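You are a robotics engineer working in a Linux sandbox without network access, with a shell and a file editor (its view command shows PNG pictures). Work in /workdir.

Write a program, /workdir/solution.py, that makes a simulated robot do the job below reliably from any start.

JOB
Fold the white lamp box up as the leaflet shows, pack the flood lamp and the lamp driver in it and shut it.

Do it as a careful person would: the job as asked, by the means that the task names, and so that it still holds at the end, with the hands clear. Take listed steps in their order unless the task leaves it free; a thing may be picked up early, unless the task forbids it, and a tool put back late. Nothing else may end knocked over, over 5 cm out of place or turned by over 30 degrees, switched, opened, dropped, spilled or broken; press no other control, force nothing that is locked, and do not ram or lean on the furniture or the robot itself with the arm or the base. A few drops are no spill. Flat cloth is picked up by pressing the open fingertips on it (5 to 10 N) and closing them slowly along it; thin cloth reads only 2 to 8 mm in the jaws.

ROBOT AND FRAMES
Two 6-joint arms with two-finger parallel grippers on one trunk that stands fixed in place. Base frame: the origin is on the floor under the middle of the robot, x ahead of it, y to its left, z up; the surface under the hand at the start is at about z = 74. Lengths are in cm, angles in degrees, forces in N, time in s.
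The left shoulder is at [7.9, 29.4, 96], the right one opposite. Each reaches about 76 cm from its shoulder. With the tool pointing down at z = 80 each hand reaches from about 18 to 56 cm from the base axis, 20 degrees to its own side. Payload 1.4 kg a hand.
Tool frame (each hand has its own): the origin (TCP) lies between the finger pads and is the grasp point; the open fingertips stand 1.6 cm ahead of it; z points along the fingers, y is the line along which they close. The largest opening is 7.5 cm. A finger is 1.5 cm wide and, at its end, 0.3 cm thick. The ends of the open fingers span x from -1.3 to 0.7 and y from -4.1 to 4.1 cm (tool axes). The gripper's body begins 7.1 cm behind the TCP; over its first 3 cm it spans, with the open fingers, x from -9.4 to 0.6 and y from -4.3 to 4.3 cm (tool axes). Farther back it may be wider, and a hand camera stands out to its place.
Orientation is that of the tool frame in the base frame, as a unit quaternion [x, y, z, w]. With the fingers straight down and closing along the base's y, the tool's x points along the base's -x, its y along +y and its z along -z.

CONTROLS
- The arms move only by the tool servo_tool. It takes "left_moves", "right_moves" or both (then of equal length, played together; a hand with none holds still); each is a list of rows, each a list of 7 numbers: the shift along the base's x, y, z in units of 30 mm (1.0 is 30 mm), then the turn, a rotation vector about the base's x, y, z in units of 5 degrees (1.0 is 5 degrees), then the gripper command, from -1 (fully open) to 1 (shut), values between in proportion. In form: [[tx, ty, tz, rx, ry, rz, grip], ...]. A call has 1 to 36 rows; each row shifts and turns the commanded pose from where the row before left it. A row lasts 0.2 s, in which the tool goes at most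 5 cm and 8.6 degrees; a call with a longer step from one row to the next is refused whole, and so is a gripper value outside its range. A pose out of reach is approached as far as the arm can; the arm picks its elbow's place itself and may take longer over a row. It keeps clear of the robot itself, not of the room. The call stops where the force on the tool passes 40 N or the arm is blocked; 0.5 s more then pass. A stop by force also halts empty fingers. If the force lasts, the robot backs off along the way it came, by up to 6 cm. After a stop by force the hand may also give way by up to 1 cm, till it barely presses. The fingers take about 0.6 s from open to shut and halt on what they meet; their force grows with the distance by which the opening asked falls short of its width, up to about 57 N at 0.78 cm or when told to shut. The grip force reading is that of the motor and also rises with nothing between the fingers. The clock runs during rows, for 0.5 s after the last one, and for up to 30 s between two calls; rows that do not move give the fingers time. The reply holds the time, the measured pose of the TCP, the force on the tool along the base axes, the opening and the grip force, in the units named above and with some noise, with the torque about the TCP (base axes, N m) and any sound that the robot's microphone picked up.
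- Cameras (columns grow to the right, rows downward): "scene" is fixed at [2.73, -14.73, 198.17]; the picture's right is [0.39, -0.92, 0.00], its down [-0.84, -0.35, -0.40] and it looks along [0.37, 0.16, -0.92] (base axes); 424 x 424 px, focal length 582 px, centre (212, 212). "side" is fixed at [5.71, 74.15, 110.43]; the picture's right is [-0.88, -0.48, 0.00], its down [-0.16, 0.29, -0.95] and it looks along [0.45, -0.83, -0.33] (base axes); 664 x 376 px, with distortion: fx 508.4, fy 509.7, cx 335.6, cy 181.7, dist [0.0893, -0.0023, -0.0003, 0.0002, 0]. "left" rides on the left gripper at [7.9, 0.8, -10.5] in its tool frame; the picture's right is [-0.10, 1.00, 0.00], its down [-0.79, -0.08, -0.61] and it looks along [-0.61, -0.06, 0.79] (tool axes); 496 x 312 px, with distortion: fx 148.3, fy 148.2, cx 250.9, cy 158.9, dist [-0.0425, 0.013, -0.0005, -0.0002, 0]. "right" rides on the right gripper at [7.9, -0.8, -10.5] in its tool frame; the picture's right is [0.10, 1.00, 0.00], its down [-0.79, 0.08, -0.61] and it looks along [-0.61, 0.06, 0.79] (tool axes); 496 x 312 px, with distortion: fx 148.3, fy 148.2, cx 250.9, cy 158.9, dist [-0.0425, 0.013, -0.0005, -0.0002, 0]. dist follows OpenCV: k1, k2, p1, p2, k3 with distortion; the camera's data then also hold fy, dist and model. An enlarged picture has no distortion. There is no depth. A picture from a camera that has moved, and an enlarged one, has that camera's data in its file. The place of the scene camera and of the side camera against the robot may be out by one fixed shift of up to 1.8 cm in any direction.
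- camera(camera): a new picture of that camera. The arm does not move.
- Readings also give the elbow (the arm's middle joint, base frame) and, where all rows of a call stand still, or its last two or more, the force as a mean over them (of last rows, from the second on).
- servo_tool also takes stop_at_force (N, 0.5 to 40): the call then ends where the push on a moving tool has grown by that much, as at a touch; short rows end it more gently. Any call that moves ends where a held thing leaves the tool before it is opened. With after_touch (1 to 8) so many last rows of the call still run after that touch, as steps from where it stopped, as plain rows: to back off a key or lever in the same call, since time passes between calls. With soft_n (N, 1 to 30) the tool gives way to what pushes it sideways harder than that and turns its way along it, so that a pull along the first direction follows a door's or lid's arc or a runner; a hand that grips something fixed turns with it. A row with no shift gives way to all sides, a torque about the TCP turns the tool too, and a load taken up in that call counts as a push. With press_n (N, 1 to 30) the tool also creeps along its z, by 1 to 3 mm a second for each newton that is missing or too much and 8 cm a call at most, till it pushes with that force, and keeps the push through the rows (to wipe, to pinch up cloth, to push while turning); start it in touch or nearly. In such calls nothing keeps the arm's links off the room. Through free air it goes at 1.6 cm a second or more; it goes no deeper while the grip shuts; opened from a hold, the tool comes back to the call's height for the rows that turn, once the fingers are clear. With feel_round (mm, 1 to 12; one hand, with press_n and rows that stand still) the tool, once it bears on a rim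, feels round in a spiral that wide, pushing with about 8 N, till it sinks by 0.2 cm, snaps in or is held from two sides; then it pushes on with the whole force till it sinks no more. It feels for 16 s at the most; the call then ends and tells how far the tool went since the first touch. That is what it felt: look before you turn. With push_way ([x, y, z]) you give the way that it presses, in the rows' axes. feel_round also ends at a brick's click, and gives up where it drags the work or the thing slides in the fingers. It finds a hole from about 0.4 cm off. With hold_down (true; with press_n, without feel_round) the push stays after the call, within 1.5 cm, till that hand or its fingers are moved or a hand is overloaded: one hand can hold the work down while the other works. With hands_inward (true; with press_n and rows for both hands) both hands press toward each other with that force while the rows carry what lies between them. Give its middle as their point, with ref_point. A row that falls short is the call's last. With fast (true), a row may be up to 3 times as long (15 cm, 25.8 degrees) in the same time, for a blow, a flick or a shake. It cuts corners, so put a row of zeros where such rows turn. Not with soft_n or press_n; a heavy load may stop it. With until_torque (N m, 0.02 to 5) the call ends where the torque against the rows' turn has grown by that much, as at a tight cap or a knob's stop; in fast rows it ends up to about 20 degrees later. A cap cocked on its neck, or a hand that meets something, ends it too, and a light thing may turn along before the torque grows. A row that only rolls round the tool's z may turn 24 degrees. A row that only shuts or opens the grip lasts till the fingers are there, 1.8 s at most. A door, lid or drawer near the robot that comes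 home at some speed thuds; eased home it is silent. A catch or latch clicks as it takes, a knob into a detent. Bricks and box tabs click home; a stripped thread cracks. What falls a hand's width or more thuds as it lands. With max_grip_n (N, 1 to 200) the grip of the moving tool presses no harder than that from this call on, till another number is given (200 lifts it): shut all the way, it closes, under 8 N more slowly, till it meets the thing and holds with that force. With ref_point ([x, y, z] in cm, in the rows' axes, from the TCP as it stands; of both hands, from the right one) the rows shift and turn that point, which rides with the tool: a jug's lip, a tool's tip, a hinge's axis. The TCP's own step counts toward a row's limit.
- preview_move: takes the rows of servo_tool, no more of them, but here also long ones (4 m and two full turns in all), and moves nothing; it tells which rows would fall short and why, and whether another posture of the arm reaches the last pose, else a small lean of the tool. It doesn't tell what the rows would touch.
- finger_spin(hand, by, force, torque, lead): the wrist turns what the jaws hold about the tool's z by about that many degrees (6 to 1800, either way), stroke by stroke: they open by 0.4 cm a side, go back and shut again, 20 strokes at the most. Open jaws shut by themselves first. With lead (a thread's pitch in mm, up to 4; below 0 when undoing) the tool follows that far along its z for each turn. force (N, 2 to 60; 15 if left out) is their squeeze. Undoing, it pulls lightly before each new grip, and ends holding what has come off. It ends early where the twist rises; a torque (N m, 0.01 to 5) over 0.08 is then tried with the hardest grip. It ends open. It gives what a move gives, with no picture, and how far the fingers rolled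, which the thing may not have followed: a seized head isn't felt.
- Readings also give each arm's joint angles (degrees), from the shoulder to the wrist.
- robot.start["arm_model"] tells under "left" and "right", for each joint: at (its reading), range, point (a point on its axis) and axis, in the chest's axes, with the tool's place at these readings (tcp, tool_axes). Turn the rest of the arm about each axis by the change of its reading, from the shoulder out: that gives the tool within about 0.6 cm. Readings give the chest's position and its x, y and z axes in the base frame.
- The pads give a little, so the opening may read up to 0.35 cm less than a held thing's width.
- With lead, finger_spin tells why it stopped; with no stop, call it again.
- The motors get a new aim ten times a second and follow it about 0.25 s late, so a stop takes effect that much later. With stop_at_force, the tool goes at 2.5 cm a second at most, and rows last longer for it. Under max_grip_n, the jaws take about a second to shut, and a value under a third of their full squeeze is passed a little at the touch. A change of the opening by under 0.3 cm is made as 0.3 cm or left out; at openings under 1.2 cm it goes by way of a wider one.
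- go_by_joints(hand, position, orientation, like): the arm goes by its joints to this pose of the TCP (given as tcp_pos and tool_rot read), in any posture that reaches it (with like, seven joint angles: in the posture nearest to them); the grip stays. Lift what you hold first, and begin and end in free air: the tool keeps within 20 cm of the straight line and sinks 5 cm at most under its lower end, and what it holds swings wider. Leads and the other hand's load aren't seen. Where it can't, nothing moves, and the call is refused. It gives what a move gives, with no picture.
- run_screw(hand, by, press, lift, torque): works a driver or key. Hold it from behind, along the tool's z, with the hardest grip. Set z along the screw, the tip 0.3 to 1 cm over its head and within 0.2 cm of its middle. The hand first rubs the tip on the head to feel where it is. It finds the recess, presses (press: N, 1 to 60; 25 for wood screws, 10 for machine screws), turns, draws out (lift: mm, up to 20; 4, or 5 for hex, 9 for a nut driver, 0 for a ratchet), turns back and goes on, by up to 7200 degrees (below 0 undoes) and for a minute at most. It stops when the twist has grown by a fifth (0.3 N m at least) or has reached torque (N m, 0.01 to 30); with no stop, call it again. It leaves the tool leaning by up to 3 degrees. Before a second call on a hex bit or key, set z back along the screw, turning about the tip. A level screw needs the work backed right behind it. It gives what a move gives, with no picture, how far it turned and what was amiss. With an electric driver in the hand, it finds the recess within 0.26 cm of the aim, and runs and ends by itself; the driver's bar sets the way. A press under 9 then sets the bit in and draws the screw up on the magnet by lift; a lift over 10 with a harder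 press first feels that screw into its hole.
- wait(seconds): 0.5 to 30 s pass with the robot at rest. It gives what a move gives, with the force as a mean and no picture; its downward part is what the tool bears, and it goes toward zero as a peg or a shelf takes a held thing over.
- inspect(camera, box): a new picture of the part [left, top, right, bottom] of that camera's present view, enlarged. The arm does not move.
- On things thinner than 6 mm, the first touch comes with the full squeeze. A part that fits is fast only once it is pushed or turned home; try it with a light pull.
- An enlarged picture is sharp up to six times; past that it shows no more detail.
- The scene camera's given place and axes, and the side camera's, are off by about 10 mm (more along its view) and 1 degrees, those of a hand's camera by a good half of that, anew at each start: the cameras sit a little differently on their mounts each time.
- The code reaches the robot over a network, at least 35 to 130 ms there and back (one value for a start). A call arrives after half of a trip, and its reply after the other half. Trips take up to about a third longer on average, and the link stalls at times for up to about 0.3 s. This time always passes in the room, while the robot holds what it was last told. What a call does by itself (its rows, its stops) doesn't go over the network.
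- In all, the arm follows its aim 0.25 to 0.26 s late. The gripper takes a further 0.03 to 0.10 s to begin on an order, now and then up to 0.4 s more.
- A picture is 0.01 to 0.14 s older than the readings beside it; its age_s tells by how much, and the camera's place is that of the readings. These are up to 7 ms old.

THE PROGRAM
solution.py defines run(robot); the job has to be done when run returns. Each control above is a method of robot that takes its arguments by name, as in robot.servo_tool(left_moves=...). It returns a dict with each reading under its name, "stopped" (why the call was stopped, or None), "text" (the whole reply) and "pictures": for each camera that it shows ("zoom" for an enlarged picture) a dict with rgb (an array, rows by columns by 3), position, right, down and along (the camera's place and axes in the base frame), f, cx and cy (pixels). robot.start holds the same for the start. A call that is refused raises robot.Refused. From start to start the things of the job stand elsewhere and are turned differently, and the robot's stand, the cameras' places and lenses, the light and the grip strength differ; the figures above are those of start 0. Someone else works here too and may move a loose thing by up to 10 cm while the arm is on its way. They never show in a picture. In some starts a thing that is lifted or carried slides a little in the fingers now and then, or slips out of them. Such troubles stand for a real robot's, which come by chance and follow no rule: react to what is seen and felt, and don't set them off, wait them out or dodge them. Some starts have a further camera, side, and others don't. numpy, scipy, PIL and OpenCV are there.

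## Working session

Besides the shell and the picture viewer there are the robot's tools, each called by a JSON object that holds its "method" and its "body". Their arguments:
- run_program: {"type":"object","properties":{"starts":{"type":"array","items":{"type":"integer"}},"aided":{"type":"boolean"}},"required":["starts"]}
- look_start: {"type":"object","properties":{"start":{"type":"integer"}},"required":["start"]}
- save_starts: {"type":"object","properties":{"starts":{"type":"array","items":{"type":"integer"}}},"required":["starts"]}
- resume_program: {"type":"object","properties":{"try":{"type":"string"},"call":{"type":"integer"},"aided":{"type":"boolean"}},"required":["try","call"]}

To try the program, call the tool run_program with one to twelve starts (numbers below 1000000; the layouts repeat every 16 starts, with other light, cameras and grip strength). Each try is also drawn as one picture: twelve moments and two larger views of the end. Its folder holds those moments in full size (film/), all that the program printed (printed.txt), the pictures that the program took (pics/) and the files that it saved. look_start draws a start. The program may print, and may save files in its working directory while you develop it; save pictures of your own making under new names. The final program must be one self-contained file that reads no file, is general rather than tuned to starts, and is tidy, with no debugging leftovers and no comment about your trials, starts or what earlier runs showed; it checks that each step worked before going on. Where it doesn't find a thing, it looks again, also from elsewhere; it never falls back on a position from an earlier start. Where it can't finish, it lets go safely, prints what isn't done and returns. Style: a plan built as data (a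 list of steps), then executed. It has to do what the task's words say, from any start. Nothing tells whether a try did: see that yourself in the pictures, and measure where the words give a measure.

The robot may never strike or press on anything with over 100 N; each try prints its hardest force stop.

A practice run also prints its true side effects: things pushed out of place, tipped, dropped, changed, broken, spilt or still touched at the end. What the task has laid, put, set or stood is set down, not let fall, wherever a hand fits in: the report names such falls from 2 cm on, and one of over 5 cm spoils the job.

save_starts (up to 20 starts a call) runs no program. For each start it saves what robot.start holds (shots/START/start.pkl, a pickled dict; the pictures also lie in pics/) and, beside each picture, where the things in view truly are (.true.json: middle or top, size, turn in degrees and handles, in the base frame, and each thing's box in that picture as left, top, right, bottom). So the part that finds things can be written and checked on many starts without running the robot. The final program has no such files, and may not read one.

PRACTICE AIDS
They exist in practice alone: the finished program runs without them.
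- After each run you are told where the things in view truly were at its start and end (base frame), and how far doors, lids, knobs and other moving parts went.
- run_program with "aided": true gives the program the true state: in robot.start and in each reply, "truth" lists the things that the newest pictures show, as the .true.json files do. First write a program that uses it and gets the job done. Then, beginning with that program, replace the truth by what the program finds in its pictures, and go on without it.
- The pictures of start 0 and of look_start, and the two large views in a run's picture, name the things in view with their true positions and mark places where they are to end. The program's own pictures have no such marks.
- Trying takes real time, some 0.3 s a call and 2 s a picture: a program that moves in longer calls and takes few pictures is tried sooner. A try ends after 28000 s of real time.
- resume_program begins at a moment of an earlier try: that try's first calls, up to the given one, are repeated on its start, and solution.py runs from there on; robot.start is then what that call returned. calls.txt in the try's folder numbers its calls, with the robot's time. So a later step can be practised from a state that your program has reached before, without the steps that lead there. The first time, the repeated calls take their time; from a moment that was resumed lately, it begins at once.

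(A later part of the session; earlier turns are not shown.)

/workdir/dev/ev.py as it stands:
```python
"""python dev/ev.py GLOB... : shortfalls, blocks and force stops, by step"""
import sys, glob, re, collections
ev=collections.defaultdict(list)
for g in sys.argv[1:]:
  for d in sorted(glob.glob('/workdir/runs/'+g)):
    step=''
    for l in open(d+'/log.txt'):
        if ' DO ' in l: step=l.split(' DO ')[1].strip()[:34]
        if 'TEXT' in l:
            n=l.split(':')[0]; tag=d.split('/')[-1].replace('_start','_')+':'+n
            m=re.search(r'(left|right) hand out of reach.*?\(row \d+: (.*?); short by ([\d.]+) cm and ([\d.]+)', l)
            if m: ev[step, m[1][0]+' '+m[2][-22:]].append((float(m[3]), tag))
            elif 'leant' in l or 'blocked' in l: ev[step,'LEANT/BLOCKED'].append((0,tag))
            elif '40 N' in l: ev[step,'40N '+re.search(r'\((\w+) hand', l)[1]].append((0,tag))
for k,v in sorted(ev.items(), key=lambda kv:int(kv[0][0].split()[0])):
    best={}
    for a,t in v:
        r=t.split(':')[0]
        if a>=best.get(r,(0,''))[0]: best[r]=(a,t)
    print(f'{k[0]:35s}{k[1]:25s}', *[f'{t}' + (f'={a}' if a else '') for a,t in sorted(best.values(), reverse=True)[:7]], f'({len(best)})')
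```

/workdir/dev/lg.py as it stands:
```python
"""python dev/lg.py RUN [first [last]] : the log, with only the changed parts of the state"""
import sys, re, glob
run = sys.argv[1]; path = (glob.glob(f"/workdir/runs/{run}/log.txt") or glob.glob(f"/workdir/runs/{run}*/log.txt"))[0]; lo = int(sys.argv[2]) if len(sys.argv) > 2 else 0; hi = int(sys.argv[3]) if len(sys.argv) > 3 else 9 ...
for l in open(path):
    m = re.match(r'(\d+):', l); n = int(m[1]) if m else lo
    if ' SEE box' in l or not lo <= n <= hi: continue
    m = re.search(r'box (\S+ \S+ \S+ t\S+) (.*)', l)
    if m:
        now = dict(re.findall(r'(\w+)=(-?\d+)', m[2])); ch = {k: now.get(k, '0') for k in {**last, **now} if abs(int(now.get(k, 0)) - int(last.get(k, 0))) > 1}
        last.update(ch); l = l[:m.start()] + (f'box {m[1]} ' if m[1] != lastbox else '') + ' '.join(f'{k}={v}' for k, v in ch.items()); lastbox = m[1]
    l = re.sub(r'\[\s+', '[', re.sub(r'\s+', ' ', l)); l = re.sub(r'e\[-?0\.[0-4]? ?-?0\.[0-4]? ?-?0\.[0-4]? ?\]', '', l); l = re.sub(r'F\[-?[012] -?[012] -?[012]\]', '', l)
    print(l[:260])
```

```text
truly, parts that move: white lamp box left front ear turns from 90 (shut) to 0 (open) degrees: -0 at the start, -27.5 to 168.8 on the way, 89.5 at the end; white lamp box front wall turns from 90 (shut) to 0 (open) degrees: 0 at the start, 0 to 152.8 on the way, 89.2 at the end; white lamp box right lid wing turns from 90 (shut) to 0 (open) degrees: 0 at the start, 0 to 162 on the way, 89.1 at the end; white lamp box left outer wall turns from 90 (shut) to 0 (open) degrees: -0 at the start, -0 to 90.4 on the way, 89.6 at the end; white lamp box left wall top turns from 90 (shut) to 0 (open) degrees: -0 at the start, -0 to 100.4 on the way, 94.7 at the end; white lamp box tuck flap turns from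 90 (shut) to 0 (open) degrees: -0 at the start, -3.1 to 119.4 on the way, 88.4 at the end; white lamp box left inner wall turns from 90 (shut) to 0 (open) degrees: -0 at the start, -0 to 107.2 on the way, 84.6 at the end; white lamp box lid turns from 90 (shut) to 0 (open) degrees: -0 at the start, -3.3 to 91.2 on the way, 91.2 at the end

start 136: the program ran to its end; ended at 600 s after 295 calls; force stops 0; side effects: sales box lid is still touched; sales box right dust is still touched; picture: runs/054_start136/film.png
truly, at the start (base frame, cm): white lamp box middle [33.7, -17.4, 74.1], turned 57.0 degrees; flood lamp middle [47.3, 19.3, 75.2], turned -116.0 degrees; white lamp box inside top [33.3, -17.2, 74.2], turned 57.0 degrees; lamp driver middle [44.1, -36.4, 74.9], turned 110.0 degrees; white lamp box right lid wing middle [25.5, 0.0, 74.1], turned to 0.0 degrees (shut 90.0, open 0.0); white lamp box right back ear middle [32.8, -4.1, 74.1], turned to 0.0 degrees (shut 90.0, open 0.0); white lamp box left wall top middle [25.4, -29.9, 74.1], turned to -0.0 degrees (shut 90.0, open 0.0); white lamp box left outer wall middle [27.2, -27.2, 74.1], turned to -0.0 degrees (shut 90.0, open 0.0); white lamp box left front ear middle [34.5, -30.6, 74.1], turned to -0.0 degrees (shut 90.0, open 0.0); white lamp box left inner wall middle [23.6, -32.7, 74.1], turned to -0.0 degrees (shut 90.0, open 0.0); white lamp box lid middle [20.1, -8.4, 74.1], turned to -0.0 degrees (shut 90.0, open 0.0); white lamp box tuck flap middle [13.6, -4.2, 74.1], turned to -0.0 degrees (shut 90.0, open 0.0); white lamp box left back ear middle [21.1, -21.8, 74.1], turned to 0.0 degrees (shut 90.0, open 0.0); white lamp box back wall middle [26.8, -12.9,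 74.1], turned to -0.0 degrees (shut 90.0, open 0.0); white lamp box right wall top middle [41.9, -4.8, 74.1], turned to -0.0 degrees (shut 90.0, open 0.0); white lamp box right outer wall middle [40.1, -7.6, 74.1], turned to -0.0 degrees (shut 90.0, open 0.0)
truly, at the end (base frame, cm): white lamp box middle [38.1, 1.0, 74.1], turned -92.0 degrees; flood lamp middle [38.0, 2.8, 75.4], turned -98.0 degrees; white lamp box inside top [38.5, 1.0, 74.2], turned -92.0 degrees; lamp driver middle [38.0, -2.7, 75.1], turned 178.0 degrees; white lamp box right lid wing middle [42.8, -9.3, 85.4], turned to 0.4 degrees (shut 90.0, open 0.0); white lamp box right wall top middle [37.8, -7.4, 80.3], turned to 93.9 degrees (shut 90.0, open 0.0); white lamp box lid middle [43.2, 0.8, 85.3], turned to 0.9 degrees (shut 90.0, open 0.0); white lamp box right back ear middle [40.7, -7.5, 77.0], turned to 89.5 degrees (shut 90.0, open 0.0); white lamp box right inner wall middle [37.8, -7.1, 77.2], turned to 85.4 degrees (shut 90.0, open 0.0); white lamp box right outer wall middle [37.8, -7.6, 77.2], turned to 89.6 degrees (shut 90.0, open 0.0); white lamp box tuck flap middle [40.5, 0.9, 91.2], turned to 69.2 degrees (shut 90.0, open 0.0); white lamp box back wall middle [43.2, 0.8, 77.2], turned to 89.8 degrees (shut 90.0, open 0.0); white lamp box right front ear middle [34.9, -7.3, 77.0], turned to 89.5 degrees (shut 90.0, open 0.0); white lamp box front wall middle [33.0, 1.2, 77.2], turned to 89.5 degrees (shut 90.0, open 0.0); white lamp box left lid wing middle [41.1, 8.6, 85.3], turned to 90.4 degrees (shut 90.0, open 0.0); white lamp box left wall top middle [38.4, 9.3, 80.3], turned to 90.5 degrees (shut 90.0, open 0.0)
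truly, parts that move: white lamp box right lid wing turns from 90 (shut) to 0 (open) degrees: 0 at the start, -0.4 to 0.9 on the way, 0.4 at the end; white lamp box right back ear turns from 90 (shut) to 0 (open) degrees: 0 at the start, -31.1 to 150 on the way, 89.5 at the end; white lamp box left wall top turns from 90 (shut) to 0 (open) degrees: -0 at the start, -0.1 to 100.1 on the way, 90.5 at the end; white lamp box left outer wall turns from 90 (shut) to 0 (open) degrees: -0 at the start, -0 to 90.5 on the way, 89.6 at the end; white lamp box left front ear turns from 90 (shut) to 0 (open) degrees: -0 at the start, -27.7 to 170 on the way, 89.4 at the end; white lamp box left inner wall turns from 90 (shut) to 0 (open) degrees: -0 at the start, -0.1 to 108.7 on the way, 88.8 at the end; white lamp box lid turns from 90 (shut) to 0 (open) degrees: -0 at the start, -3.6 to 2.6 on the way, 0.9 at the end; white lamp box tuck flap turns from 90 (shut) to 0 (open) degrees: -0 at the start, -0 to 122.2 on the way, 69.2 at the end

start 140: the program ran to its end; ended at 46 s after 56 calls; force stops 0; side effects: none; picture: runs/054_start140/film.png
truly, at the start (base frame, cm): white lamp box middle [27.2, -3.7, 74.1], turned -135.0 degrees; flood lamp middle [20.9, 25.4, 75.2], turned -16.0 degrees; white lamp box inside top [27.5, -4.0, 74.2], turned -135.0 degrees; lamp driver middle [24.5, -43.1, 74.9], turned 148.0 degrees; white lamp box right lid wing middle [31.8, -22.3, 74.1], turned to 0.0 degrees (shut 90.0, open 0.0); white lamp box right back ear middle [25.5, -16.9, 74.1], turned to 0.0 degrees (shut 90.0, open 0.0); white lamp box left front ear middle [28.9, 9.5, 74.1], turned to -0.0 degrees (shut 90.0, open 0.0); white lamp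 box front wall middle [21.4, 2.0, 74.1], turned to 0.0 degrees (shut 90.0, open 0.0); white lamp box left outer wall middle [35.4, 4.6, 74.1], turned to -0.0 degrees (shut 90.0, open 0.0); white lamp box lid middle [38.8, -15.1, 74.1], turned to -0.0 degrees (shut 90.0, open 0.0); white lamp box left wall top middle [37.8, 7.0, 74.1], turned to -0.0 degrees (shut 90.0, open 0.0); white lamp box tuck flap middle [44.3, -20.6, 74.1], turned to -0.0 degrees (shut 90.0, open 0.0); white lamp box back wall middle [33.1, -9.5, 74.1], turned to -0.0 degrees (shut 90.0, open 0.0); white lamp box left inner wall middle [40.1, 9.3, 74.1], turned to -0.0 degrees (shut 90.0, open 0.0); white lamp box right wall top middle [16.7, -14.4, 74.1], turned to -0.0 degrees (shut 90.0, open 0.0); white lamp box right outer wall middle [19.0, -12.0, 74.1], turned to -0.0 degrees (shut 90.0, open 0.0)
truly, at the end (base frame, cm): white lamp box middle [27.2, -3.7, 74.1], turned -135.0 degrees; flood lamp middle [20.9, 25.4, 75.2], turned -16.0 degrees; white lamp box inside top [27.5, -4.0, 74.2], turned -135.0 degrees; lamp driver middle [19.1, -41.5, 74.9], turned 146.0 degrees; white lamp box lid middle [38.8, -15.1, 74.1], turned to -0.0 degrees (shut 90.0, open 0.0); white lamp box back wall middle [33.1, -9.5, 74.1], turned to -0.0 degrees (shut 90.0, open 0.0); white lamp box left inner wall middle [40.1, 9.3, 74.1], turned to -0.0 degrees (shut 90.0, open 0.0); white lamp box left wall top middle [37.8, 7.0, 74.1], turned to -0.0 degrees (shut 90.0, open 0.0); white lamp box left front ear middle [28.9, 9.5, 74.1], turned to -0.0 degrees (shut 90.0, open 0.0); white lamp box left outer wall middle [35.4, 4.6, 74.1], turned to -0.0 degrees (shut 90.0, open 0.0); white lamp box right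 lid wing middle [31.8, -22.3, 74.1], turned to 0.0 degrees (shut 90.0, open 0.0); white lamp box left lid wing middle [45.9, -8.0, 74.1], turned to 0.0 degrees (shut 90.0, open 0.0); white lamp box right back ear middle [25.5, -16.9, 74.1], turned to 0.0 degrees (shut 90.0, open 0.0); white lamp box tuck flap middle [44.3, -20.6, 74.1], turned to -0.0 degrees (shut 90.0, open 0.0); white lamp box left back ear middle [40.4, -1.8, 74.1], turned to 0.0 degrees (shut 90.0, open 0.0); white lamp box right outer wall middle [19.0, -12.0, 74.1], turned to -0.0 degrees (shut 90.0, open 0.0)
truly, parts that move: white lamp box right lid wing turns from 90 (shut) to 0 (open) degrees: 0 at the start, 0 to 0 on the way, 0 at the end; white lamp box right back ear turns from 90 (shut) to 0 (open) degrees: 0 at the start, 0 to 0 on the way, 0 at the end; white lamp box left front ear turns from 90 (shut) to 0 (open) degrees: -0 at the start, -0 to -0 on the way, -0 at the end; white lamp box front wall turns from 90 (shut) to 0 (open) degrees: 0 at the start, 0 to 0 on the way, 0 at the end; white lamp box left outer wall turns from 90 (shut) to 0 (open) degrees: -0 at the start, -0 to -0 on the way, -0 at the end; white lamp box lid turns from 90 (shut) to 0 (open) degrees: -0 at the start, -0 to -0 on the way, -0 at the end; white lamp box left wall top turns from 90 (shut) to 0 (open) degrees: -0 at the start, -0 to -0 on the way, -0 at the end; white lamp box tuck flap turns from 90 (shut) to 0 (open) degrees: -0 at the start, -0 to -0 on the way, -0 at the end

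start 132: the program ran to its end; ended at 655 s after 335 calls; force stops 1, the hardest at 40 N; side effects: none; picture: runs/054_start132/film.png
truly, at the start (base frame, cm): white lamp box middle [48.8, -4.7, 74.1], turned 88.0 degrees; flood lamp middle [42.3, 21.8, 75.2], turned -126.0 degrees; white lamp box inside top [48.4, -4.7, 74.2], turned 88.0 degrees; lamp driver middle [29.7, -39.1, 74.9], turned -69.0 degrees; white lamp box right lid wing middle [32.9, 6.0, 74.1], turned to 0.0 degrees (shut 90.0, open 0.0); white lamp box left lid wing middle [32.0, -14.1, 74.1], turned to 0.0 degrees (shut 90.0, open 0.0); white lamp box left back ear middle [40.3, -15.0, 74.1], turned to 0.0 degrees (shut 90.0, open 0.0); white lamp box right back ear middle [41.2, 6.2, 74.1], turned to 0.0 degrees (shut 90.0, open 0.0); white lamp box lid middle [32.5, -4.1, 74.1], turned to -0.0 degrees (shut 90.0, open 0.0); white lamp box left wall top middle [48.2, -19.8, 74.1], turned to -0.0 degrees (shut 90.0, open 0.0); white lamp box left outer wall middle [48.3, -16.4, 74.1], turned to -0.0 degrees (shut 90.0, open 0.0); white lamp box left inner wall middle [48.0, -23.0, 74.1], turned to -0.0 degrees (shut 90.0, open 0.0); white lamp box back wall middle [40.6, -4.4, 74.1], turned to -0.0 degrees (shut 90.0, open 0.0); white lamp box tuck flap middle [24.8, -3.7, 74.1], turned to -0.0 degrees (shut 90.0, open 0.0); white lamp box right outer wall middle [49.3, 6.9, 74.1], turned to -0.0 degrees (shut 90.0, open 0.0); white lamp box right wall top middle [49.5, 10.3, 74.1], turned to -0.0 degrees (shut 90.0, open 0.0)
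truly, at the end (base frame, cm): white lamp box middle [39.3, -0.1, 74.1], turned -91.0 degrees; flood lamp middle [39.0, 2.3, 75.4], turned 178.0 degrees; white lamp box inside top [39.7, -0.1, 74.2], turned -91.0 degrees; lamp driver middle [38.9, -3.6, 75.1], turned -1.0 degrees; white lamp box left wall top middle [39.5, 8.3, 80.3], turned to 88.3 degrees (shut 90.0, open 0.0); white lamp box right wall top middle [39.1, -8.4, 80.3], turned to 88.4 degrees (shut 90.0, open 0.0); white lamp box left front ear middle [36.6, 8.4, 77.1], turned to 89.5 degrees (shut 90.0, open 0.0); white lamp box right front ear middle [36.2, -8.4, 77.1], turned to 89.4 degrees (shut 90.0, open 0.0); white lamp box left outer wall middle [39.5, 8.5, 77.2], turned to 89.6 degrees (shut 90.0, open 0.0); white lamp box left lid wing middle [39.5, 7.7, 77.8], turned to 89.1 degrees (shut 90.0, open 0.0); white lamp box right outer wall middle [39.1, -8.7, 77.2], turned to 89.6 degrees (shut 90.0, open 0.0); white lamp box left inner wall middle [39.5, 8.0, 77.3], turned to 91.0 degrees (shut 90.0, open 0.0); white lamp box right lid wing middle [39.1, -7.8, 77.8], turned to 89.7 degrees (shut 90.0, open 0.0); white lamp box right inner wall middle [39.1, -8.2, 77.3], turned to 90.9 degrees (shut 90.0, open 0.0); white lamp box left back ear middle [42.3, 8.2, 77.0], turned to 89.5 degrees (shut 90.0, open 0.0); white lamp box right back ear middle [41.9, -8.5, 77.0], turned to 89.5 degrees (shut 90.0, open 0.0)
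truly, parts that move: white lamp box right lid wing turns from 90 (shut) to 0 (open) degrees: 0 at the start, -0.7 to 163.2 on the way, 89.7 at the end; white lamp box left lid wing turns from 90 (shut) to 0 (open) degrees: 0 at the start, 0 to 162.9 on the way, 89.1 at the end; white lamp box left back ear turns from 90 (shut) to 0 (open) degrees: 0 at the start, -28.8 to 168.1 on the way, 89.5 at the end; white lamp box right back ear turns from 90 (shut) to 0 (open) degrees: 0 at the start, -28.8 to 152.2 on the way, 89.5 at the end; white lamp box lid turns from 90 (shut) to 0 (open) degrees: -0 at the start, -3.5 to 91.2 on the way, 91.2 at the end; white lamp box left wall top turns from 90 (shut) to 0 (open) degrees: -0 at the start, -0.2 to 100.4 on the way, 88.3 at the end; white lamp box left outer wall turns from 90 (shut) to 0 (open) degrees: -0 at the start, -0 to 90.5 on the way, 89.6 at the end; white lamp box left inner wall turns from 90 (shut) to 0 (open) degrees: -0 at the start, -0 to 109 on the way, 91 at the end

start 135: the program ran to its end; ended at 657 s after 333 calls; force stops 1, the hardest at 40 N; side effects: none; picture: runs/054_start135/film.png
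truly, at the start (base frame, cm): white lamp box middle [43.9, 7.1, 74.1], turned 126.0 degrees; flood lamp middle [33.9, 31.2, 75.2], turned -24.0 degrees; white lamp box inside top [43.6, 6.9, 74.2], turned 126.0 degrees; lamp driver middle [35.1, -21.2, 74.9], turned -27.0 degrees; white lamp box tuck flap middle [24.4, -6.9, 74.1], turned to -0.0 degrees (shut 90.0, open 0.0); white lamp box lid middle [30.7, -2.4, 74.1], turned to -0.0 degrees (shut 90.0, open 0.0); white lamp box right lid wing middle [24.8, 5.7, 74.1], turned to 0.0 degrees (shut 90.0, open 0.0); white lamp box left lid wing middle [36.5, -10.6, 74.1], turned to 0.0 degrees (shut 90.0, open 0.0); white lamp box back wall middle [37.3, 2.3, 74.1], turned to -0.0 degrees (shut 90.0, open 0.0); white lamp box right back ear middle [31.2, 11.0, 74.1], turned to 0.0 degrees (shut 90.0, open 0.0); white lamp box left back ear middle [43.6, -6.1, 74.1], turned to 0.0 degrees (shut 90.0, open 0.0); white lamp box right inner wall middle [33.2, 22.0, 74.1], turned to -0.0 degrees (shut 90.0, open 0.0); white lamp box right wall top middle [35.1, 19.3, 74.1], turned to -0.0 degrees (shut 90.0, open 0.0); white lamp box right outer wall middle [37.1, 16.6, 74.1], turned to -0.0 degrees (shut 90.0, open 0.0); white lamp box left outer wall middle [50.8, -2.3, 74.1], turned to -0.0 degrees (shut 90.0, open 0.0); white lamp box right front ear middle [44.2, 20.4, 74.1], turned to -0.0 degrees (shut 90.0, open 0.0)
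truly, at the end (base frame, cm): white lamp box middle [40.5, -1.1, 74.1], turned -91.0 degrees; flood lamp middle [39.1, 1.4, 75.4], turned -1.0 degrees; white lamp box inside top [40.9, -1.1, 74.2], turned -91.0 degrees; lamp driver middle [39.5, -4.7, 75.1], turned -1.0 degrees; white lamp box left wall top middle [40.7, 7.3, 80.3], turned to 88.5 degrees (shut 90.0, open 0.0); white lamp box right wall top middle [40.4, -9.4, 80.3], turned to 93.2 degrees (shut 90.0, open 0.0); white lamp box left front ear middle [37.8, 7.3, 77.1], turned to 89.5 degrees (shut 90.0, open 0.0); white lamp box left outer wall middle [40.7, 7.5, 77.2], turned to 89.6 degrees (shut 90.0, open 0.0); white lamp box right front ear middle [37.5, -9.4, 77.1], turned to 89.5 degrees (shut 90.0, open 0.0); white lamp box left lid wing middle [40.7, 6.6, 77.8], turned to 91.0 degrees (shut 90.0, open 0.0); white lamp box left inner wall middle [40.7, 7.0, 77.3], turned to 90.8 degrees (shut 90.0, open 0.0); white lamp box right outer wall middle [40.4, -9.7, 77.2], turned to 89.6 degrees (shut 90.0, open 0.0); white lamp box right lid wing middle [40.4, -8.9, 77.8], turned to 89.1 degrees (shut 90.0, open 0.0); white lamp box right inner wall middle [40.4, -9.2, 77.2], turned to 86.1 degrees (shut 90.0, open 0.0); white lamp box left back ear middle [43.5, 7.2, 77.0], turned to 89.5 degrees (shut 90.0, open 0.0); white lamp box right back ear middle [43.2, -9.5, 77.0], turned to 89.5 degrees (shut 90.0, open 0.0)
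truly, parts that move: white lamp box tuck flap turns from 90 (shut) to 0 (open) degrees: -0 at the start, -0.7 to 124.3 on the way, 88.4 at the end; white lamp box lid turns from 90 (shut) to 0 (open) degrees: -0 at the start, -3.2 to 91.2 on the way, 91.2 at the end; white lamp box right lid wing turns from 90 (shut) to 0 (open) degrees: 0 at the start, -1.5 to 162.1 on the way, 89.1 at the end; white lamp box left lid wing turns from 90 (shut) to 0 (open) degrees: 0 at the start, 0 to 166.8 on the way, 91 at the end; white lamp box back wall turns from 90 (shut) to 0 (open) degrees: -0 at the start, -0 to 153.2 on the way, 91.2 at the end; white lamp box right back ear turns from 90 (shut) to 0 (open) degrees: 0 at the start, -28.3 to 153.1 on the way, 89.5 at the end; white lamp box left back ear turns from 90 (shut) to 0 (open) degrees: 0 at the start, -28.3 to 171.8 on the way, 89.5 at the end; white lamp box right inner wall turns from 90 (shut) to 0 (open) degrees: -0 at the start, -0 to 107 on the way, 86.1 at the end

start 127: the program ran to its end; ended at 715 s after 343 calls; force stops 0; side effects: none; picture: runs/054_start127/film.png
truly, at the start (base frame, cm): white lamp box middle [36.9, -1.8, 74.1], turned -116.0 degrees; flood lamp middle [42.6, 28.4, 75.2], turned -130.0 degrees; white lamp box inside top [37.3, -1.9, 74.2], turned -116.0 degrees; lamp driver middle [55.9, -32.1, 74.9], turned -120.0 degrees; white lamp box left front ear middle [34.5, 11.3, 74.1], turned to -0.0 degrees (shut 90.0, open 0.0); white lamp box front wall middle [29.6, 1.9, 74.1], turned to 0.0 degrees (shut 90.0, open 0.0); white lamp box left outer wall middle [42.2, 8.7, 74.1], turned to -0.0 degrees (shut 90.0, open 0.0); white lamp box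 left wall top middle [43.6, 11.7, 74.1], turned to -0.0 degrees (shut 90.0, open 0.0); white lamp box left inner wall middle [45.1, 14.6, 74.1], turned to -0.0 degrees (shut 90.0, open 0.0); white lamp box left back ear middle [48.8, 4.1, 74.1], turned to 0.0 degrees (shut 90.0, open 0.0); white lamp box right front ear middle [25.0, -7.7, 74.1], turned to -0.0 degrees (shut 90.0, open 0.0); white lamp box back wall middle [44.3, -5.4, 74.1], turned to -0.0 degrees (shut 90.0, open 0.0); white lamp box right outer wall middle [31.7, -12.2, 74.1], turned to -0.0 degrees (shut 90.0, open 0.0); white lamp box right wall top middle [30.2, -15.2, 74.1], turned to -0.0 degrees (shut 90.0, open 0.0); white lamp box right back ear middle [39.4, -14.8, 74.1], turned to 0.0 degrees (shut 90.0, open 0.0); white lamp box left lid wing middle [56.1, 0.0, 74.1], turned to 0.0 degrees (shut 90.0, open 0.0)
truly, at the end (base frame, cm): white lamp box middle [40.4, -2.9, 74.1], turned -92.0 degrees; flood lamp middle [40.2, 0.2, 75.4], turned -91.0 degrees; white lamp box inside top [40.8, -2.9, 74.2], turned -92.0 degrees; lamp driver middle [40.4, -6.4, 75.1], turned 177.0 degrees; white lamp box right wall top middle [40.0, -11.3, 80.3], turned to 93.6 degrees (shut 90.0, open 0.0); white lamp box right front ear middle [37.2, -11.1, 77.1], turned to 89.5 degrees (shut 90.0, open 0.0); white lamp box right outer wall middle [40.0, -11.5, 77.2], turned to 89.6 degrees (shut 90.0, open 0.0); white lamp box right lid wing middle [40.1, -10.7, 77.8], turned to 89.1 degrees (shut 90.0, open 0.0); white lamp box right inner wall middle [40.1, -11.0, 77.2], turned to 85.8 degrees (shut 90.0, open 0.0); white lamp box right back ear middle [42.9, -11.4, 77.0], turned to 89.5 degrees (shut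 90.0, open 0.0); white lamp box left wall top middle [40.7, 5.5, 80.3], turned to 89.4 degrees (shut 90.0, open 0.0); white lamp box left front ear middle [37.8, 5.6, 77.1], turned to 89.5 degrees (shut 90.0, open 0.0); white lamp box left outer wall middle [40.7, 5.7, 77.2], turned to 89.6 degrees (shut 90.0, open 0.0); white lamp box left lid wing middle [40.7, 4.9, 77.8], turned to 89.1 degrees (shut 90.0, open 0.0); white lamp box left inner wall middle [40.7, 5.2, 77.3], turned to 89.9 degrees (shut 90.0, open 0.0); white lamp box lid middle [40.4, -2.9, 80.1], turned to 91.5 degrees (shut 90.0, open 0.0)
truly, parts that move: white lamp box left front ear turns from 90 (shut) to 0 (open) degrees: -0 at the start, -27.5 to 166.2 on the way, 89.5 at the end; white lamp box front wall turns from 90 (shut) to 0 (open) degrees: 0 at the start, 0 to 153.2 on the way, 89.4 at the end; white lamp box left outer wall turns from 90 (shut) to 0 (open) degrees: -0 at the start, -0 to 90.5 on the way, 89.6 at the end; white lamp box left wall top turns from 90 (shut) to 0 (open) degrees: -0 at the start, -0.4 to 93.8 on the way, 89.4 at the end; white lamp box left inner wall turns from 90 (shut) to 0 (open) degrees: -0 at the start, -0.1 to 105.6 on the way, 89.9 at the end; white lamp box left back ear turns from 90 (shut) to 0 (open) degrees: 0 at the start, -31.3 to 172 on the way, 89.5 at the end; white lamp box right front ear turns from 90 (shut) to 0 (open) degrees: -0 at the start, -27.5 to 168.4 on the way, 89.5 at the end; white lamp box back wall turns from 90 (shut) to 0 (open) degrees: -0 at the start, -0.1 to 153.8 on the way, 90.9 at the end

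start 129: the program ran to its end; ended at 613 s after 298 calls; force stops 0; side effects: none; picture: runs/054_start129/film.png
truly, at the start (base frame, cm): white lamp box middle [42.6, -12.1, 74.1], turned -43.0 degrees; flood lamp middle [54.2, 28.6, 75.2], turned 172.0 degrees; white lamp box inside top [42.9, -11.8, 74.2], turned -43.0 degrees; lamp driver middle [54.9, -35.1, 74.9], turned -62.0 degrees; white lamp box front wall middle [37.0, -18.1, 74.1], turned to 0.0 degrees (shut 90.0, open 0.0); white lamp box left front ear middle [29.4, -10.7, 74.1], turned to -0.0 degrees (shut 90.0, open 0.0); white lamp box right front ear middle [44.8, -25.2, 74.1], turned to -0.0 degrees (shut 90.0, open 0.0); white lamp box left outer wall middle [34.1, -4.1, 74.1], turned to -0.0 degrees (shut 90.0, open 0.0); white lamp box right outer wall middle [51.1, -20.2, 74.1], turned to -0.0 degrees (shut 90.0, open 0.0); white lamp box left wall top middle [31.7, -1.8, 74.1], turned to -0.0 degrees (shut 90.0, open 0.0); white lamp box right wall top middle [53.6, -22.5, 74.1], turned to -0.0 degrees (shut 90.0, open 0.0); red lead middle [37.9, 66.9, 74.3]; white lamp box left inner wall middle [29.4, 0.4, 74.1], turned to -0.0 degrees (shut 90.0, open 0.0); white lamp box right inner wall middle [55.9, -24.7, 74.1], turned to -0.0 degrees (shut 90.0, open 0.0); white lamp box back wall middle [48.3, -6.2, 74.1], turned to -0.0 degrees (shut 90.0, open 0.0); red plug middle [47.2, 64.6, 74.6], turned -90.0 degrees
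truly, at the end (base frame, cm): white lamp box middle [36.9, 1.1, 74.1], turned -89.0 degrees; flood lamp middle [35.6, 3.1, 75.4], turned 178.0 degrees; white lamp box inside top [37.3, 1.1, 74.2], turned -89.0 degrees; lamp driver middle [36.1, -2.5, 75.1], turned 5.0 degrees; white lamp box left wall top middle [36.8, 9.4, 80.3], turned to 94.5 degrees (shut 90.0, open 0.0); white lamp box left front ear middle [33.9, 9.4, 77.1], turned to 89.5 degrees (shut 90.0, open 0.0); white lamp box right wall top middle [37.0, -7.3, 80.3], turned to 94.2 degrees (shut 90.0, open 0.0); white lamp box left outer wall middle [36.8, 9.7, 77.2], turned to 89.6 degrees (shut 90.0, open 0.0); white lamp box left lid wing middle [36.8, 8.8, 77.8], turned to 89.7 degrees (shut 90.0, open 0.0); white lamp box left inner wall middle [36.8, 9.2, 77.2], turned to 84.8 degrees (shut 90.0, open 0.0); white lamp box right front ear middle [34.1, -7.3, 77.1], turned to 89.5 degrees (shut 90.0, open 0.0); white lamp box left back ear middle [39.6, 9.5, 77.0], turned to 89.5 degrees (shut 90.0, open 0.0); white lamp box right outer wall middle [37.0, -7.5, 77.2], turned to 89.6 degrees (shut 90.0, open 0.0); white lamp box right lid wing middle [37.0, -6.7, 77.8], turned to 89.1 degrees (shut 90.0, open 0.0); white lamp box right inner wall middle [37.0, -7.0, 77.2], turned to 85.1 degrees (shut 90.0, open 0.0); white lamp box right back ear middle [39.8, -7.3, 77.0], turned to 89.5 degrees (shut 90.0, open 0.0)
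truly, parts that move: white lamp box front wall turns from 90 (shut) to 0 (open) degrees: 0 at the start, 0 to 153.5 on the way, 89.2 at the end; white lamp box left front ear turns from 90 (shut) to 0 (open) degrees: -0 at the start, -28.6 to 172 on the way, 89.5 at the end; white lamp box right front ear turns from 90 (shut) to 0 (open) degrees: -0 at the start, -28.6 to 166.4 on the way, 89.5 at the end; white lamp box left outer wall turns from 90 (shut) to 0 (open) degrees: -0 at the start, -0 to 90.5 on the way, 89.6 at the end; white lamp box right outer wall turns from 90 (shut) to 0 (open) degrees: -0 at the start, -0.1 to 90.4 on the way, 89.6 at the end; white lamp box left wall top turns from 90 (shut) to 0 (open) degrees: -0 at the start, -0.3 to 100.2 on the way, 94.5 at the end; white lamp box right wall top turns from 90 (shut) to 0 (open) degrees: -0 at the start, -0.1 to 96.3 on the way, 94.2 at the end; white lamp box left inner wall turns from 90 (shut) to 0 (open) degrees: -0 at the start, -0.1 to 107.9 on the way, 84.8 at the end

start 130: the program ran to its end; ended at 610 s after 301 calls; force stops 1, the hardest at 40 N; side effects: none; picture: runs/054_start130/film.png
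truly, at the start (base frame, cm): white lamp box middle [36.3, -2.1, 74.1], turned -51.0 degrees; flood lamp middle [41.7, 35.9, 75.2], turned 142.0 degrees; white lamp box inside top [36.6, -1.8, 74.2], turned -51.0 degrees; lamp driver middle [49.4, -25.0, 74.9], turned -167.0 degrees; white lamp box left back ear middle [35.8, 11.2, 74.1], turned to 0.0 degrees (shut 90.0, open 0.0); white lamp box left lid wing middle [42.5, 16.1, 74.1], turned to 0.0 degrees (shut 90.0, open 0.0); white lamp box left wall top middle [26.8, 9.5, 74.1], turned to -0.0 degrees (shut 90.0, open 0.0); white lamp box left inner wall middle [24.7, 12.0, 74.1], turned to -0.0 degrees (shut 90.0, open 0.0); white lamp box left outer wall middle [28.9, 7.0, 74.1], turned to -0.0 degrees (shut 90.0, open 0.0); white lamp box back wall middle [42.6, 3.1, 74.1], turned to -0.0 degrees (shut 90.0, open 0.0); white lamp box front wall middle [30.0, -7.3, 74.1], turned to 0.0 degrees (shut 90.0, open 0.0); white lamp box lid middle [48.9, 8.3, 74.1], turned to -0.0 degrees (shut 90.0, open 0.0); white lamp box left front ear middle [23.4, 1.0, 74.1], turned to -0.0 degrees (shut 90.0, open 0.0); white lamp box tuck flap middle [54.9, 13.2, 74.1], turned to -0.0 degrees (shut 90.0, open 0.0); white lamp box right front ear middle [36.8, -15.3, 74.1], turned to -0.0 degrees (shut 90.0, open 0.0); white lamp box right outer wall middle [43.7, -11.1, 74.1], turned to -0.0 degrees (shut 90.0, open 0.0)
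truly, at the end (base frame, cm): white lamp box middle [39.2, 1.0, 74.1], turned -91.0 degrees; flood lamp middle [38.3, 3.2, 75.4], turned 178.0 degrees; white lamp box inside top [39.6, 1.0, 74.2], turned -91.0 degrees; lamp driver middle [39.0, -2.7, 75.1], turned -180.0 degrees; white lamp box left wall top middle [39.3, 9.4, 80.3], turned to 95.0 degrees (shut 90.0, open 0.0); white lamp box left front ear middle [36.4, 9.4, 77.1], turned to 89.5 degrees (shut 90.0, open 0.0); white lamp box right wall top middle [39.1, -7.4, 80.3], turned to 89.9 degrees (shut 90.0, open 0.0); white lamp box left outer wall middle [39.3, 9.6, 77.2], turned to 89.6 degrees (shut 90.0, open 0.0); white lamp box left lid wing middle [39.3, 8.8, 77.8], turned to 89.1 degrees (shut 90.0, open 0.0); white lamp box left inner wall middle [39.3, 9.1, 77.2], turned to 84.3 degrees (shut 90.0, open 0.0); white lamp box right front ear middle [36.2, -7.3, 77.1], turned to 89.5 degrees (shut 90.0, open 0.0); white lamp box left back ear middle [42.1, 9.3, 77.0], turned to 89.5 degrees (shut 90.0, open 0.0); white lamp box right outer wall middle [39.1, -7.6, 77.2], turned to 89.6 degrees (shut 90.0, open 0.0); white lamp box right lid wing middle [39.1, -6.7, 77.8], turned to 90.6 degrees (shut 90.0, open 0.0); white lamp box right inner wall middle [39.1, -7.1, 77.3], turned to 89.4 degrees (shut 90.0, open 0.0); white lamp box right back ear middle [41.9, -7.4, 77.0], turned to 89.5 degrees (shut 90.0, open 0.0)
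truly, parts that move: white lamp box left back ear turns from 90 (shut) to 0 (open) degrees: 0 at the start, -29.7 to 166.2 on the way, 89.5 at the end; white lamp box left lid wing turns from 90 (shut) to 0 (open) degrees: 0 at the start, 0 to 162.2 on the way, 89.1 at the end; white lamp box left wall top turns from 90 (shut) to 0 (open) degrees: -0 at the start, -0.5 to 100.5 on the way, 95 at the end; white lamp box left inner wall turns from 90 (shut) to 0 (open) degrees: -0 at the start, -0 to 101 on the way, 84.3 at the end; white lamp box left outer wall turns from 90 (shut) to 0 (open) degrees: -0 at the start, -0 to 90.5 on the way, 89.6 at the end; white lamp box back wall turns from 90 (shut) to 0 (open) degrees: -0 at the start, -0 to 153.5 on the way, 91.1 at the end; white lamp box front wall turns from 90 (shut) to 0 (open) degrees: 0 at the start, 0 to 154.2 on the way, 89.3 at the end; white lamp box lid turns from 90 (shut) to 0 (open) degrees: -0 at the start, -3.7 to 91.3 on the way, 91.3 at the end

start 133: the program ran to its end; ended at 630 s after 310 calls; force stops 0; side effects: none; picture: runs/054_start133/film.png
truly, at the start (base frame, cm): white lamp box middle [37.8, -17.8, 74.1], turned -47.0 degrees; flood lamp middle [41.4, 29.4, 75.2], turned 81.0 degrees; white lamp box inside top [38.1, -17.5, 74.2], turned -47.0 degrees; lamp driver middle [54.8, -50.3, 74.9], turned -106.0 degrees; white lamp box left inner wall middle [25.4, -4.4, 74.1], turned to -0.0 degrees (shut 90.0, open 0.0); white lamp box front wall middle [31.8, -23.4, 74.1], turned to 0.0 degrees (shut 90.0, open 0.0); white lamp box left wall top middle [27.6, -6.8, 74.1], turned to -0.0 degrees (shut 90.0, open 0.0); white lamp box left back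 ear middle [36.5, -4.6, 74.1], turned to 0.0 degrees (shut 90.0, open 0.0); white lamp box left outer wall middle [29.9, -9.2, 74.1], turned to -0.0 degrees (shut 90.0, open 0.0); white lamp box right front ear middle [39.1, -31.0, 74.1], turned to -0.0 degrees (shut 90.0, open 0.0); white lamp box left front ear middle [24.7, -15.5, 74.1], turned to -0.0 degrees (shut 90.0, open 0.0); white lamp box left lid wing middle [43.0, 0.7, 74.1], turned to 0.0 degrees (shut 90.0, open 0.0); white lamp box right outer wall middle [45.8, -26.4, 74.1], turned to -0.0 degrees (shut 90.0, open 0.0); white lamp box right wall top middle [48.0, -28.8, 74.1], turned to -0.0 degrees (shut 90.0, open 0.0); white lamp box back wall middle [43.8, -12.2, 74.1], turned to -0.0 degrees (shut 90.0, open 0.0); white lamp box right inner wall middle [50.3, -31.2, 74.1], turned to -0.0 degrees (shut 90.0, open 0.0)
truly, at the end (base frame, cm): white lamp box middle [38.9, -1.1, 74.1], turned -88.0 degrees; flood lamp middle [38.5, 1.5, 75.4], turned 93.0 degrees; white lamp box inside top [39.3, -1.0, 74.2], turned -88.0 degrees; lamp driver middle [38.5, -4.3, 75.1], turned -177.0 degrees; white lamp box left wall top middle [38.6, 7.3, 80.3], turned to 90.7 degrees (shut 90.0, open 0.0); white lamp box right wall top middle [39.2, -9.4, 80.3], turned to 92.0 degrees (shut 90.0, open 0.0); white lamp box left front ear middle [35.7, 7.2, 77.1], turned to 89.5 degrees (shut 90.0, open 0.0); white lamp box right front ear middle [36.3, -9.5, 77.1], turned to 89.5 degrees (shut 90.0, open 0.0); white lamp box left outer wall middle [38.6, 7.5, 77.2], turned to 89.6 degrees (shut 90.0, open 0.0); white lamp box left lid wing middle [38.6, 6.7, 77.8], turned to 90.7 degrees (shut 90.0, open 0.0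); white lamp box left inner wall middle [38.6, 7.0, 77.3], turned to 88.6 degrees (shut 90.0, open 0.0); white lamp box right outer wall middle [39.2, -9.7, 77.2], turned to 89.6 degrees (shut 90.0, open 0.0); white lamp box right lid wing middle [39.2, -8.8, 77.8], turned to 90.3 degrees (shut 90.0, open 0.0); white lamp box right inner wall middle [39.2, -9.1, 77.3], turned to 87.4 degrees (shut 90.0, open 0.0); white lamp box left back ear middle [41.4, 7.4, 77.0], turned to 89.5 degrees (shut 90.0, open 0.0); white lamp box right back ear middle [42.0, -9.3, 77.0], turned to 89.5 degrees (shut 90.0, open 0.0)
truly, parts that move: white lamp box left inner wall turns from 90 (shut) to 0 (open) degrees: -0 at the start, -0 to 107 on the way, 88.6 at the end; white lamp box front wall turns from 90 (shut) to 0 (open) degrees: 0 at the start, 0 to 154.1 on the way, 89.3 at the end; white lamp box left wall top turns from 90 (shut) to 0 (open) degrees: -0 at the start, -0.1 to 92.3 on the way, 90.7 at the end; white lamp box left back ear turns from 90 (shut) to 0 (open) degrees: 0 at the start, -24 to 163.7 on the way, 89.5 at the end; white lamp box left outer wall turns from 90 (shut) to 0 (open) degrees: -0 at the start, -0 to 90.4 on the way, 89.6 at the end; white lamp box right front ear turns from 90 (shut) to 0 (open) degrees: -0 at the start, -31.3 to 172 on the way, 89.5 at the end; white lamp box left front ear turns from 90 (shut) to 0 (open) degrees: -0 at the start, -31.3 to 166.7 on the way, 89.5 at the end; white lamp box left lid wing turns from 90 (shut) to 0 (open) degrees: 0 at the start, 0 to 166.9 on the way, 90.7 at the end

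start 137: the program ran to its end; ended at 625 s after 309 calls; force stops 1, the hardest at 40 N; side effects: none; picture: runs/054_start137/film.png
truly, at the start (base frame, cm): white lamp box middle [35.3, -16.3, 74.1], turned -21.0 degrees; flood lamp middle [30.5, 33.3, 75.2], turned 168.0 degrees; white lamp box inside top [35.4, -15.9, 74.2], turned -21.0 degrees; lamp driver middle [45.9, -33.2, 74.9], turned 118.0 degrees; white lamp box front wall middle [32.3, -23.9, 74.1], turned to 0.0 degrees (shut 90.0, open 0.0); white lamp box right front ear middle [42.2, -27.6, 74.1], turned to -0.0 degrees (shut 90.0, open 0.0); white lamp box right outer wall middle [46.2, -20.6, 74.1], turned to -0.0 degrees (shut 90.0, open 0.0); white lamp box left front ear middle [22.5, -19.9, 74.1], turned to -0.0 degrees (shut 90.0, open 0.0); white lamp box right wall top middle [49.3, -21.8, 74.1], turned to -0.0 degrees (shut 90.0, open 0.0); white lamp box right inner wall middle [52.3, -23.0, 74.1], turned to -0.0 degrees (shut 90.0, open 0.0); red plug middle [37.2, 59.6, 74.6], turned -90.0 degrees; red lead middle [27.9, 61.9, 74.3]; white lamp box left outer wall middle [24.4, -12.0, 74.1], turned to -0.0 degrees (shut 90.0, open 0.0); white lamp box right back ear middle [48.1, -12.7, 74.1], turned to 0.0 degrees (shut 90.0, open 0.0); white lamp box back wall middle [38.3, -8.6, 74.1], turned to -0.0 degrees (shut 90.0, open 0.0); red plug middle [37.2, 64.3, 74.6], turned -90.0 degrees
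truly, at the end (base frame, cm): white lamp box middle [40.3, 1.5, 74.1], turned -86.0 degrees; flood lamp middle [39.6, 3.1, 75.4], turned 93.0 degrees; white lamp box inside top [40.7, 1.5, 74.2], turned -86.0 degrees; lamp driver middle [39.9, -2.4, 75.1], turned -175.0 degrees; white lamp box left wall top middle [39.7, 9.8, 80.3], turned to 94.2 degrees (shut 90.0, open 0.0); white lamp box left front ear middle [36.8, 9.6, 77.1], turned to 89.5 degrees (shut 90.0, open 0.0); white lamp box left outer wall middle [39.6, 10.1, 77.2], turned to 89.6 degrees (shut 90.0, open 0.0); white lamp box right wall top middle [41.0, -6.9, 80.3], turned to 87.7 degrees (shut 90.0, open 0.0); white lamp box left lid wing middle [39.7, 9.1, 77.8], turned to 91.8 degrees (shut 90.0, open 0.0); white lamp box left inner wall middle [39.7, 9.6, 77.2], turned to 85.1 degrees (shut 90.0, open 0.0); white lamp box right front ear middle [38.1, -7.1, 77.1], turned to 89.5 degrees (shut 90.0, open 0.0); white lamp box left back ear middle [42.5, 10.0, 77.0], turned to 89.5 degrees (shut 90.0, open 0.0); white lamp box right outer wall middle [41.0, -7.1, 77.2], turned to 89.6 degrees (shut 90.0, open 0.0); white lamp box right lid wing middle [40.9, -6.2, 77.8], turned to 91.2 degrees (shut 90.0, open 0.0); white lamp box right inner wall middle [40.9, -6.6, 77.3], turned to 91.6 degrees (shut 90.0, open 0.0); white lamp box right back ear middle [43.8, -6.6, 77.0], turned to 89.5 degrees (shut 90.0, open 0.0)
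truly, parts that move: white lamp box front wall turns from 90 (shut) to 0 (open) degrees: 0 at the start, 0 to 152.3 on the way, 89.3 at the end; white lamp box right front ear turns from 90 (shut) to 0 (open) degrees: -0 at the start, -27.5 to 169.8 on the way, 89.5 at the end; white lamp box right outer wall turns from 90 (shut) to 0 (open) degrees: -0 at the start, -0 to 90.5 on the way, 89.6 at the end; white lamp box left front ear turns from 90 (shut) to 0 (open) degrees: -0 at the start, -27.5 to 166.7 on the way, 89.5 at the end; white lamp box right wall top turns from 90 (shut) to 0 (open) degrees: -0 at the start, -0 to 91.5 on the way, 87.7 at the end; white lamp box right inner wall turns from 90 (shut) to 0 (open) degrees: -0 at the start, -0 to 107.3 on the way, 91.6 at the end; white lamp box left outer wall turns from 90 (shut) to 0 (open) degrees: -0 at the start, -0 to 90.5 on the way, 89.6 at the end; white lamp box right back ear turns from 90 (shut) to 0 (open) degrees: 0 at the start, -31.4 to 150.9 on the way, 89.5 at the end
```

```bash
cd /workdir; for d in runs/054_*; do echo "== $d: $(grep -E 'FAILED|ALL DONE|CRASH' $d/log.txt | cut -c1-150)"; grep ' DO ' $d/log.txt | awk '{printf "%s ", $3}'; echo; done; python dev/ev.py '054_*' | cut -c1-250; python dev/lg.py 054_start104 270 310 | cut -c1-260
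```

```text
== runs/054_start104: 300:609s FAILED 30 fold the tuck flap could not fold the tuck flap box 38.0 0.8 -2 t0 front=90 back=89 lid=1 tuck=69 lfe=89 lbe=90 lw=89 lo=90 lt=95 l
0 2 3 3 3 4 5 6 7 8 9 10 11 12 13 14 15 16 17 18 22 23 24 25 27 28 29 30 30 30 
== runs/054_start108: 150:83s FAILED 2 set the flood lamp aside could not set the flood lamp aside box 27.2 -3.7 -45 t0 
0 1 2 2 2 2 2 2 
== runs/054_start124: 362:716s ALL DONE box 40.3 -0.1 0 t0 front=89 back=91 lid=91 tuck=88 lfe=90 lbe=90 lw=89 lo=90 lt=95 li=85 rfe=89 rbe=90 rw=89 ro=90 rt=94 ri=86
0 1 2 3 4 4 4 5 6 7 8 9 10 11 12 13 14 15 16 17 18 18 19 22 23 24 25 27 28 29 30 31 32 
== runs/054_start127: 343:715s ALL DONE box 40.4 -2.9 -2 t0 front=89 back=91 lid=92 tuck=88 lfe=90 lbe=90 lw=89 lo=90 lt=89 li=90 rfe=90 rbe=90 rw=89 ro=90 rt=94 ri=86
0 2 3 4 5 6 7 8 9 10 11 12 13 14 15 16 17 17 18 22 23 24 25 27 28 29 30 31 32 32 32 
== runs/054_start129: 298:613s ALL DONE box 36.9 1.1 1 t0 front=89 back=91 lid=91 tuck=88 lfe=90 lbe=90 lw=90 lo=90 lt=94 li=85 rfe=90 rbe=90 rw=89 ro=90 rt=94 ri=85
0 1 3 4 5 6 7 8 9 10 11 12 13 14 15 16 17 18 19 22 23 24 25 27 28 29 30 31 32 
== runs/054_start130: 301:610s ALL DONE box 39.2 1.0 -1 t0 front=89 back=91 lid=91 tuck=88 lfe=90 lbe=90 lw=89 lo=90 lt=95 li=84 rfe=90 rbe=90 rw=91 ro=90 rt=90 ri=89
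0 1 3 4 5 6 7 8 9 10 11 12 13 14 15 16 17 18 22 23 24 25 27 28 29 30 31 32 
== runs/054_start132: 335:655s ALL DONE box 39.3 -0.1 -1 t0 front=89 back=91 lid=91 tuck=88 lfe=90 lbe=90 lw=89 lo=90 lt=88 li=91 rfe=89 rbe=90 rw=90 ro=90 rt=88 ri=91
0 2 3 3 4 5 6 7 8 9 10 11 12 13 14 15 16 17 18 22 23 24 25 27 27 27 27 28 29 30 31 32 
== runs/054_start133: 310:630s ALL DONE box 38.9 -1.1 2 t0 front=89 back=91 lid=91 tuck=88 lfe=90 lbe=90 lw=91 lo=90 lt=91 li=89 rfe=90 rbe=90 rw=90 ro=90 rt=92 ri=87
0 1 3 4 5 6 7 8 9 10 11 12 13 14 15 16 17 17 18 22 23 24 25 27 28 29 30 31 32 
== runs/054_start135: 333:656s ALL DONE box 40.5 -1.1 -1 t0 front=89 back=91 lid=91 tuck=88 lfe=90 lbe=90 lw=91 lo=90 lt=88 li=91 rfe=90 rbe=90 rw=89 ro=90 rt=93 ri=86
0 1 2 2 2 3 4 4 5 6 7 8 9 10 11 12 13 14 15 16 17 18 22 23 24 25 27 28 29 30 31 32 
== runs/054_start136: 295:600s FAILED 30 fold the tuck flap could not fold the tuck flap box 38.1 1.0 -2 t0 front=90 back=90 tuck=69 lfe=89 lbe=90 lw=90 lo=90 lt=90 li=89 r
0 2 3 3 3 4 5 6 7 8 9 10 11 12 13 14 15 16 17 18 22 23 24 25 27 28 29 30 30 30 
== runs/054_start137: 309:625s ALL DONE box 40.3 1.5 4 t0 front=89 back=91 lid=91 tuck=88 lfe=90 lbe=90 lw=92 lo=90 lt=94 li=85 rfe=90 rbe=90 rw=91 ro=90 rt=88 ri=92
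0 1 3 4 5 6 7 8 9 10 11 12 13 14 15 16 17 18 22 23 24 25 27 28 29 29 30 31 32 
== runs/054_start140: 56:45s FAILED 1 set the lamp driver aside the lamp driver is not to be seen box 27.2 -3.7 -45 t0 
0 1 1 1 
3 lay the flat box crosswise       l  meet the robot's body  054_124:65=1.3 054_136:35=1.1 (2)
3 lay the flat box crosswise       40N left                  054_135:65 (1)
8 set the box square before the ro r  meet the robot's body  054_127:91=0.7 (1)
16 raise the right side wall       40N left                  054_132:154 054_130:146 (2)
23 raise the left side wall        40N right                 054_137:188 (1)
270:544s r[-1.3 -3.1 10.7]e[0.5 0.4 0.7] box 37.9 0.7 -1 t0 front=89 back=89 lfe=89 lbe=89 lo=90 lt=95 li=84 rfe=89 rbe=89 ro=90 rt=95 ri=85
271:546s l[-7.4 23.2 16.1] r[-5. -25.1 15.8]e[0.5 -0.2 -0.2] 
273:546s SAW (38.4,0.5,-1.8) err -0.3 0.1 -0.0 0.000/0.74 
273:546s CP after 28 
273:546s DO 29 fold the left wing in 
274:551s r[5.2 -16.2 11.8] l[1.8 21. 15.1] 
275:553s r[5. -6.2 9.8] 
276:556s r[5.3 -6.2 9.8] 
278:556s SAW (38.5,0.8,-2.1) err -0.2 0.4 -0.4 0.002/0.63 
279:559s l[7.3 15.8 9.9]e[-0.3 0.3 -0.6] 
280:560s l[7.4 11.3 9.9] 
281:566s l[4.7 4.8 9.9] box 38.0 0.8 -2 t0 lw=161
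282:570s l[2. 20.9 15.3] lw=89
283:574s l[-3.2 21.8 13.9] 
285:574s SAW (38.5,0.7,-2.1) err -0.3 0.2 0.6 0.002/0.77 
285:574s DO 30 fold the tuck flap 
286:578s l[6.8 1.9 20.2] 
287:582s l[2. 2.2 14.5]e[0.6 0.2 0.3]F[-3 1 4] box 38.0 0.8 -1 t0 tuck=122
288:586s l[0.3 17.2 22. ] tuck=64
290:586s SAW (38.4,0.7,-2.0) err -0.3 0.3 -0.3 tuck-76 0.003/0.79 
290:586s DO 30 fold the tuck flap 
291:590s l[6.8 2. 20.1] 
292:594s l[1.9 2.4 14.4]e[0.5 0.3 0.2]F[-4 1 3] box 38.0 0.8 -2 t0 tuck=121
293:597s l[0.1 17.1 22.2] tuck=67
295:597s SAW (38.5,0.8,-2.1) err -0.3 0.3 0.6 tuck-75 0.001/0.79 
295:597s DO 30 fold the tuck flap 
296:602s l[7. 2.1 20.1] 
297:606s l[1.7 2.5 14.4]e[0.3 0.5 0.1]F[-5 2 3] tuck=120
298:609s l[0.2 17.1 22.2] tuck=69
300:609s SAW (38.5,0.8,-2.4) err -0.2 0.3 0.3 tuck-75 0.001/0.79 
300:609s FAILED 30 fold the tuck flap could not fold the tuck flap 
300:609s CP failed 
```

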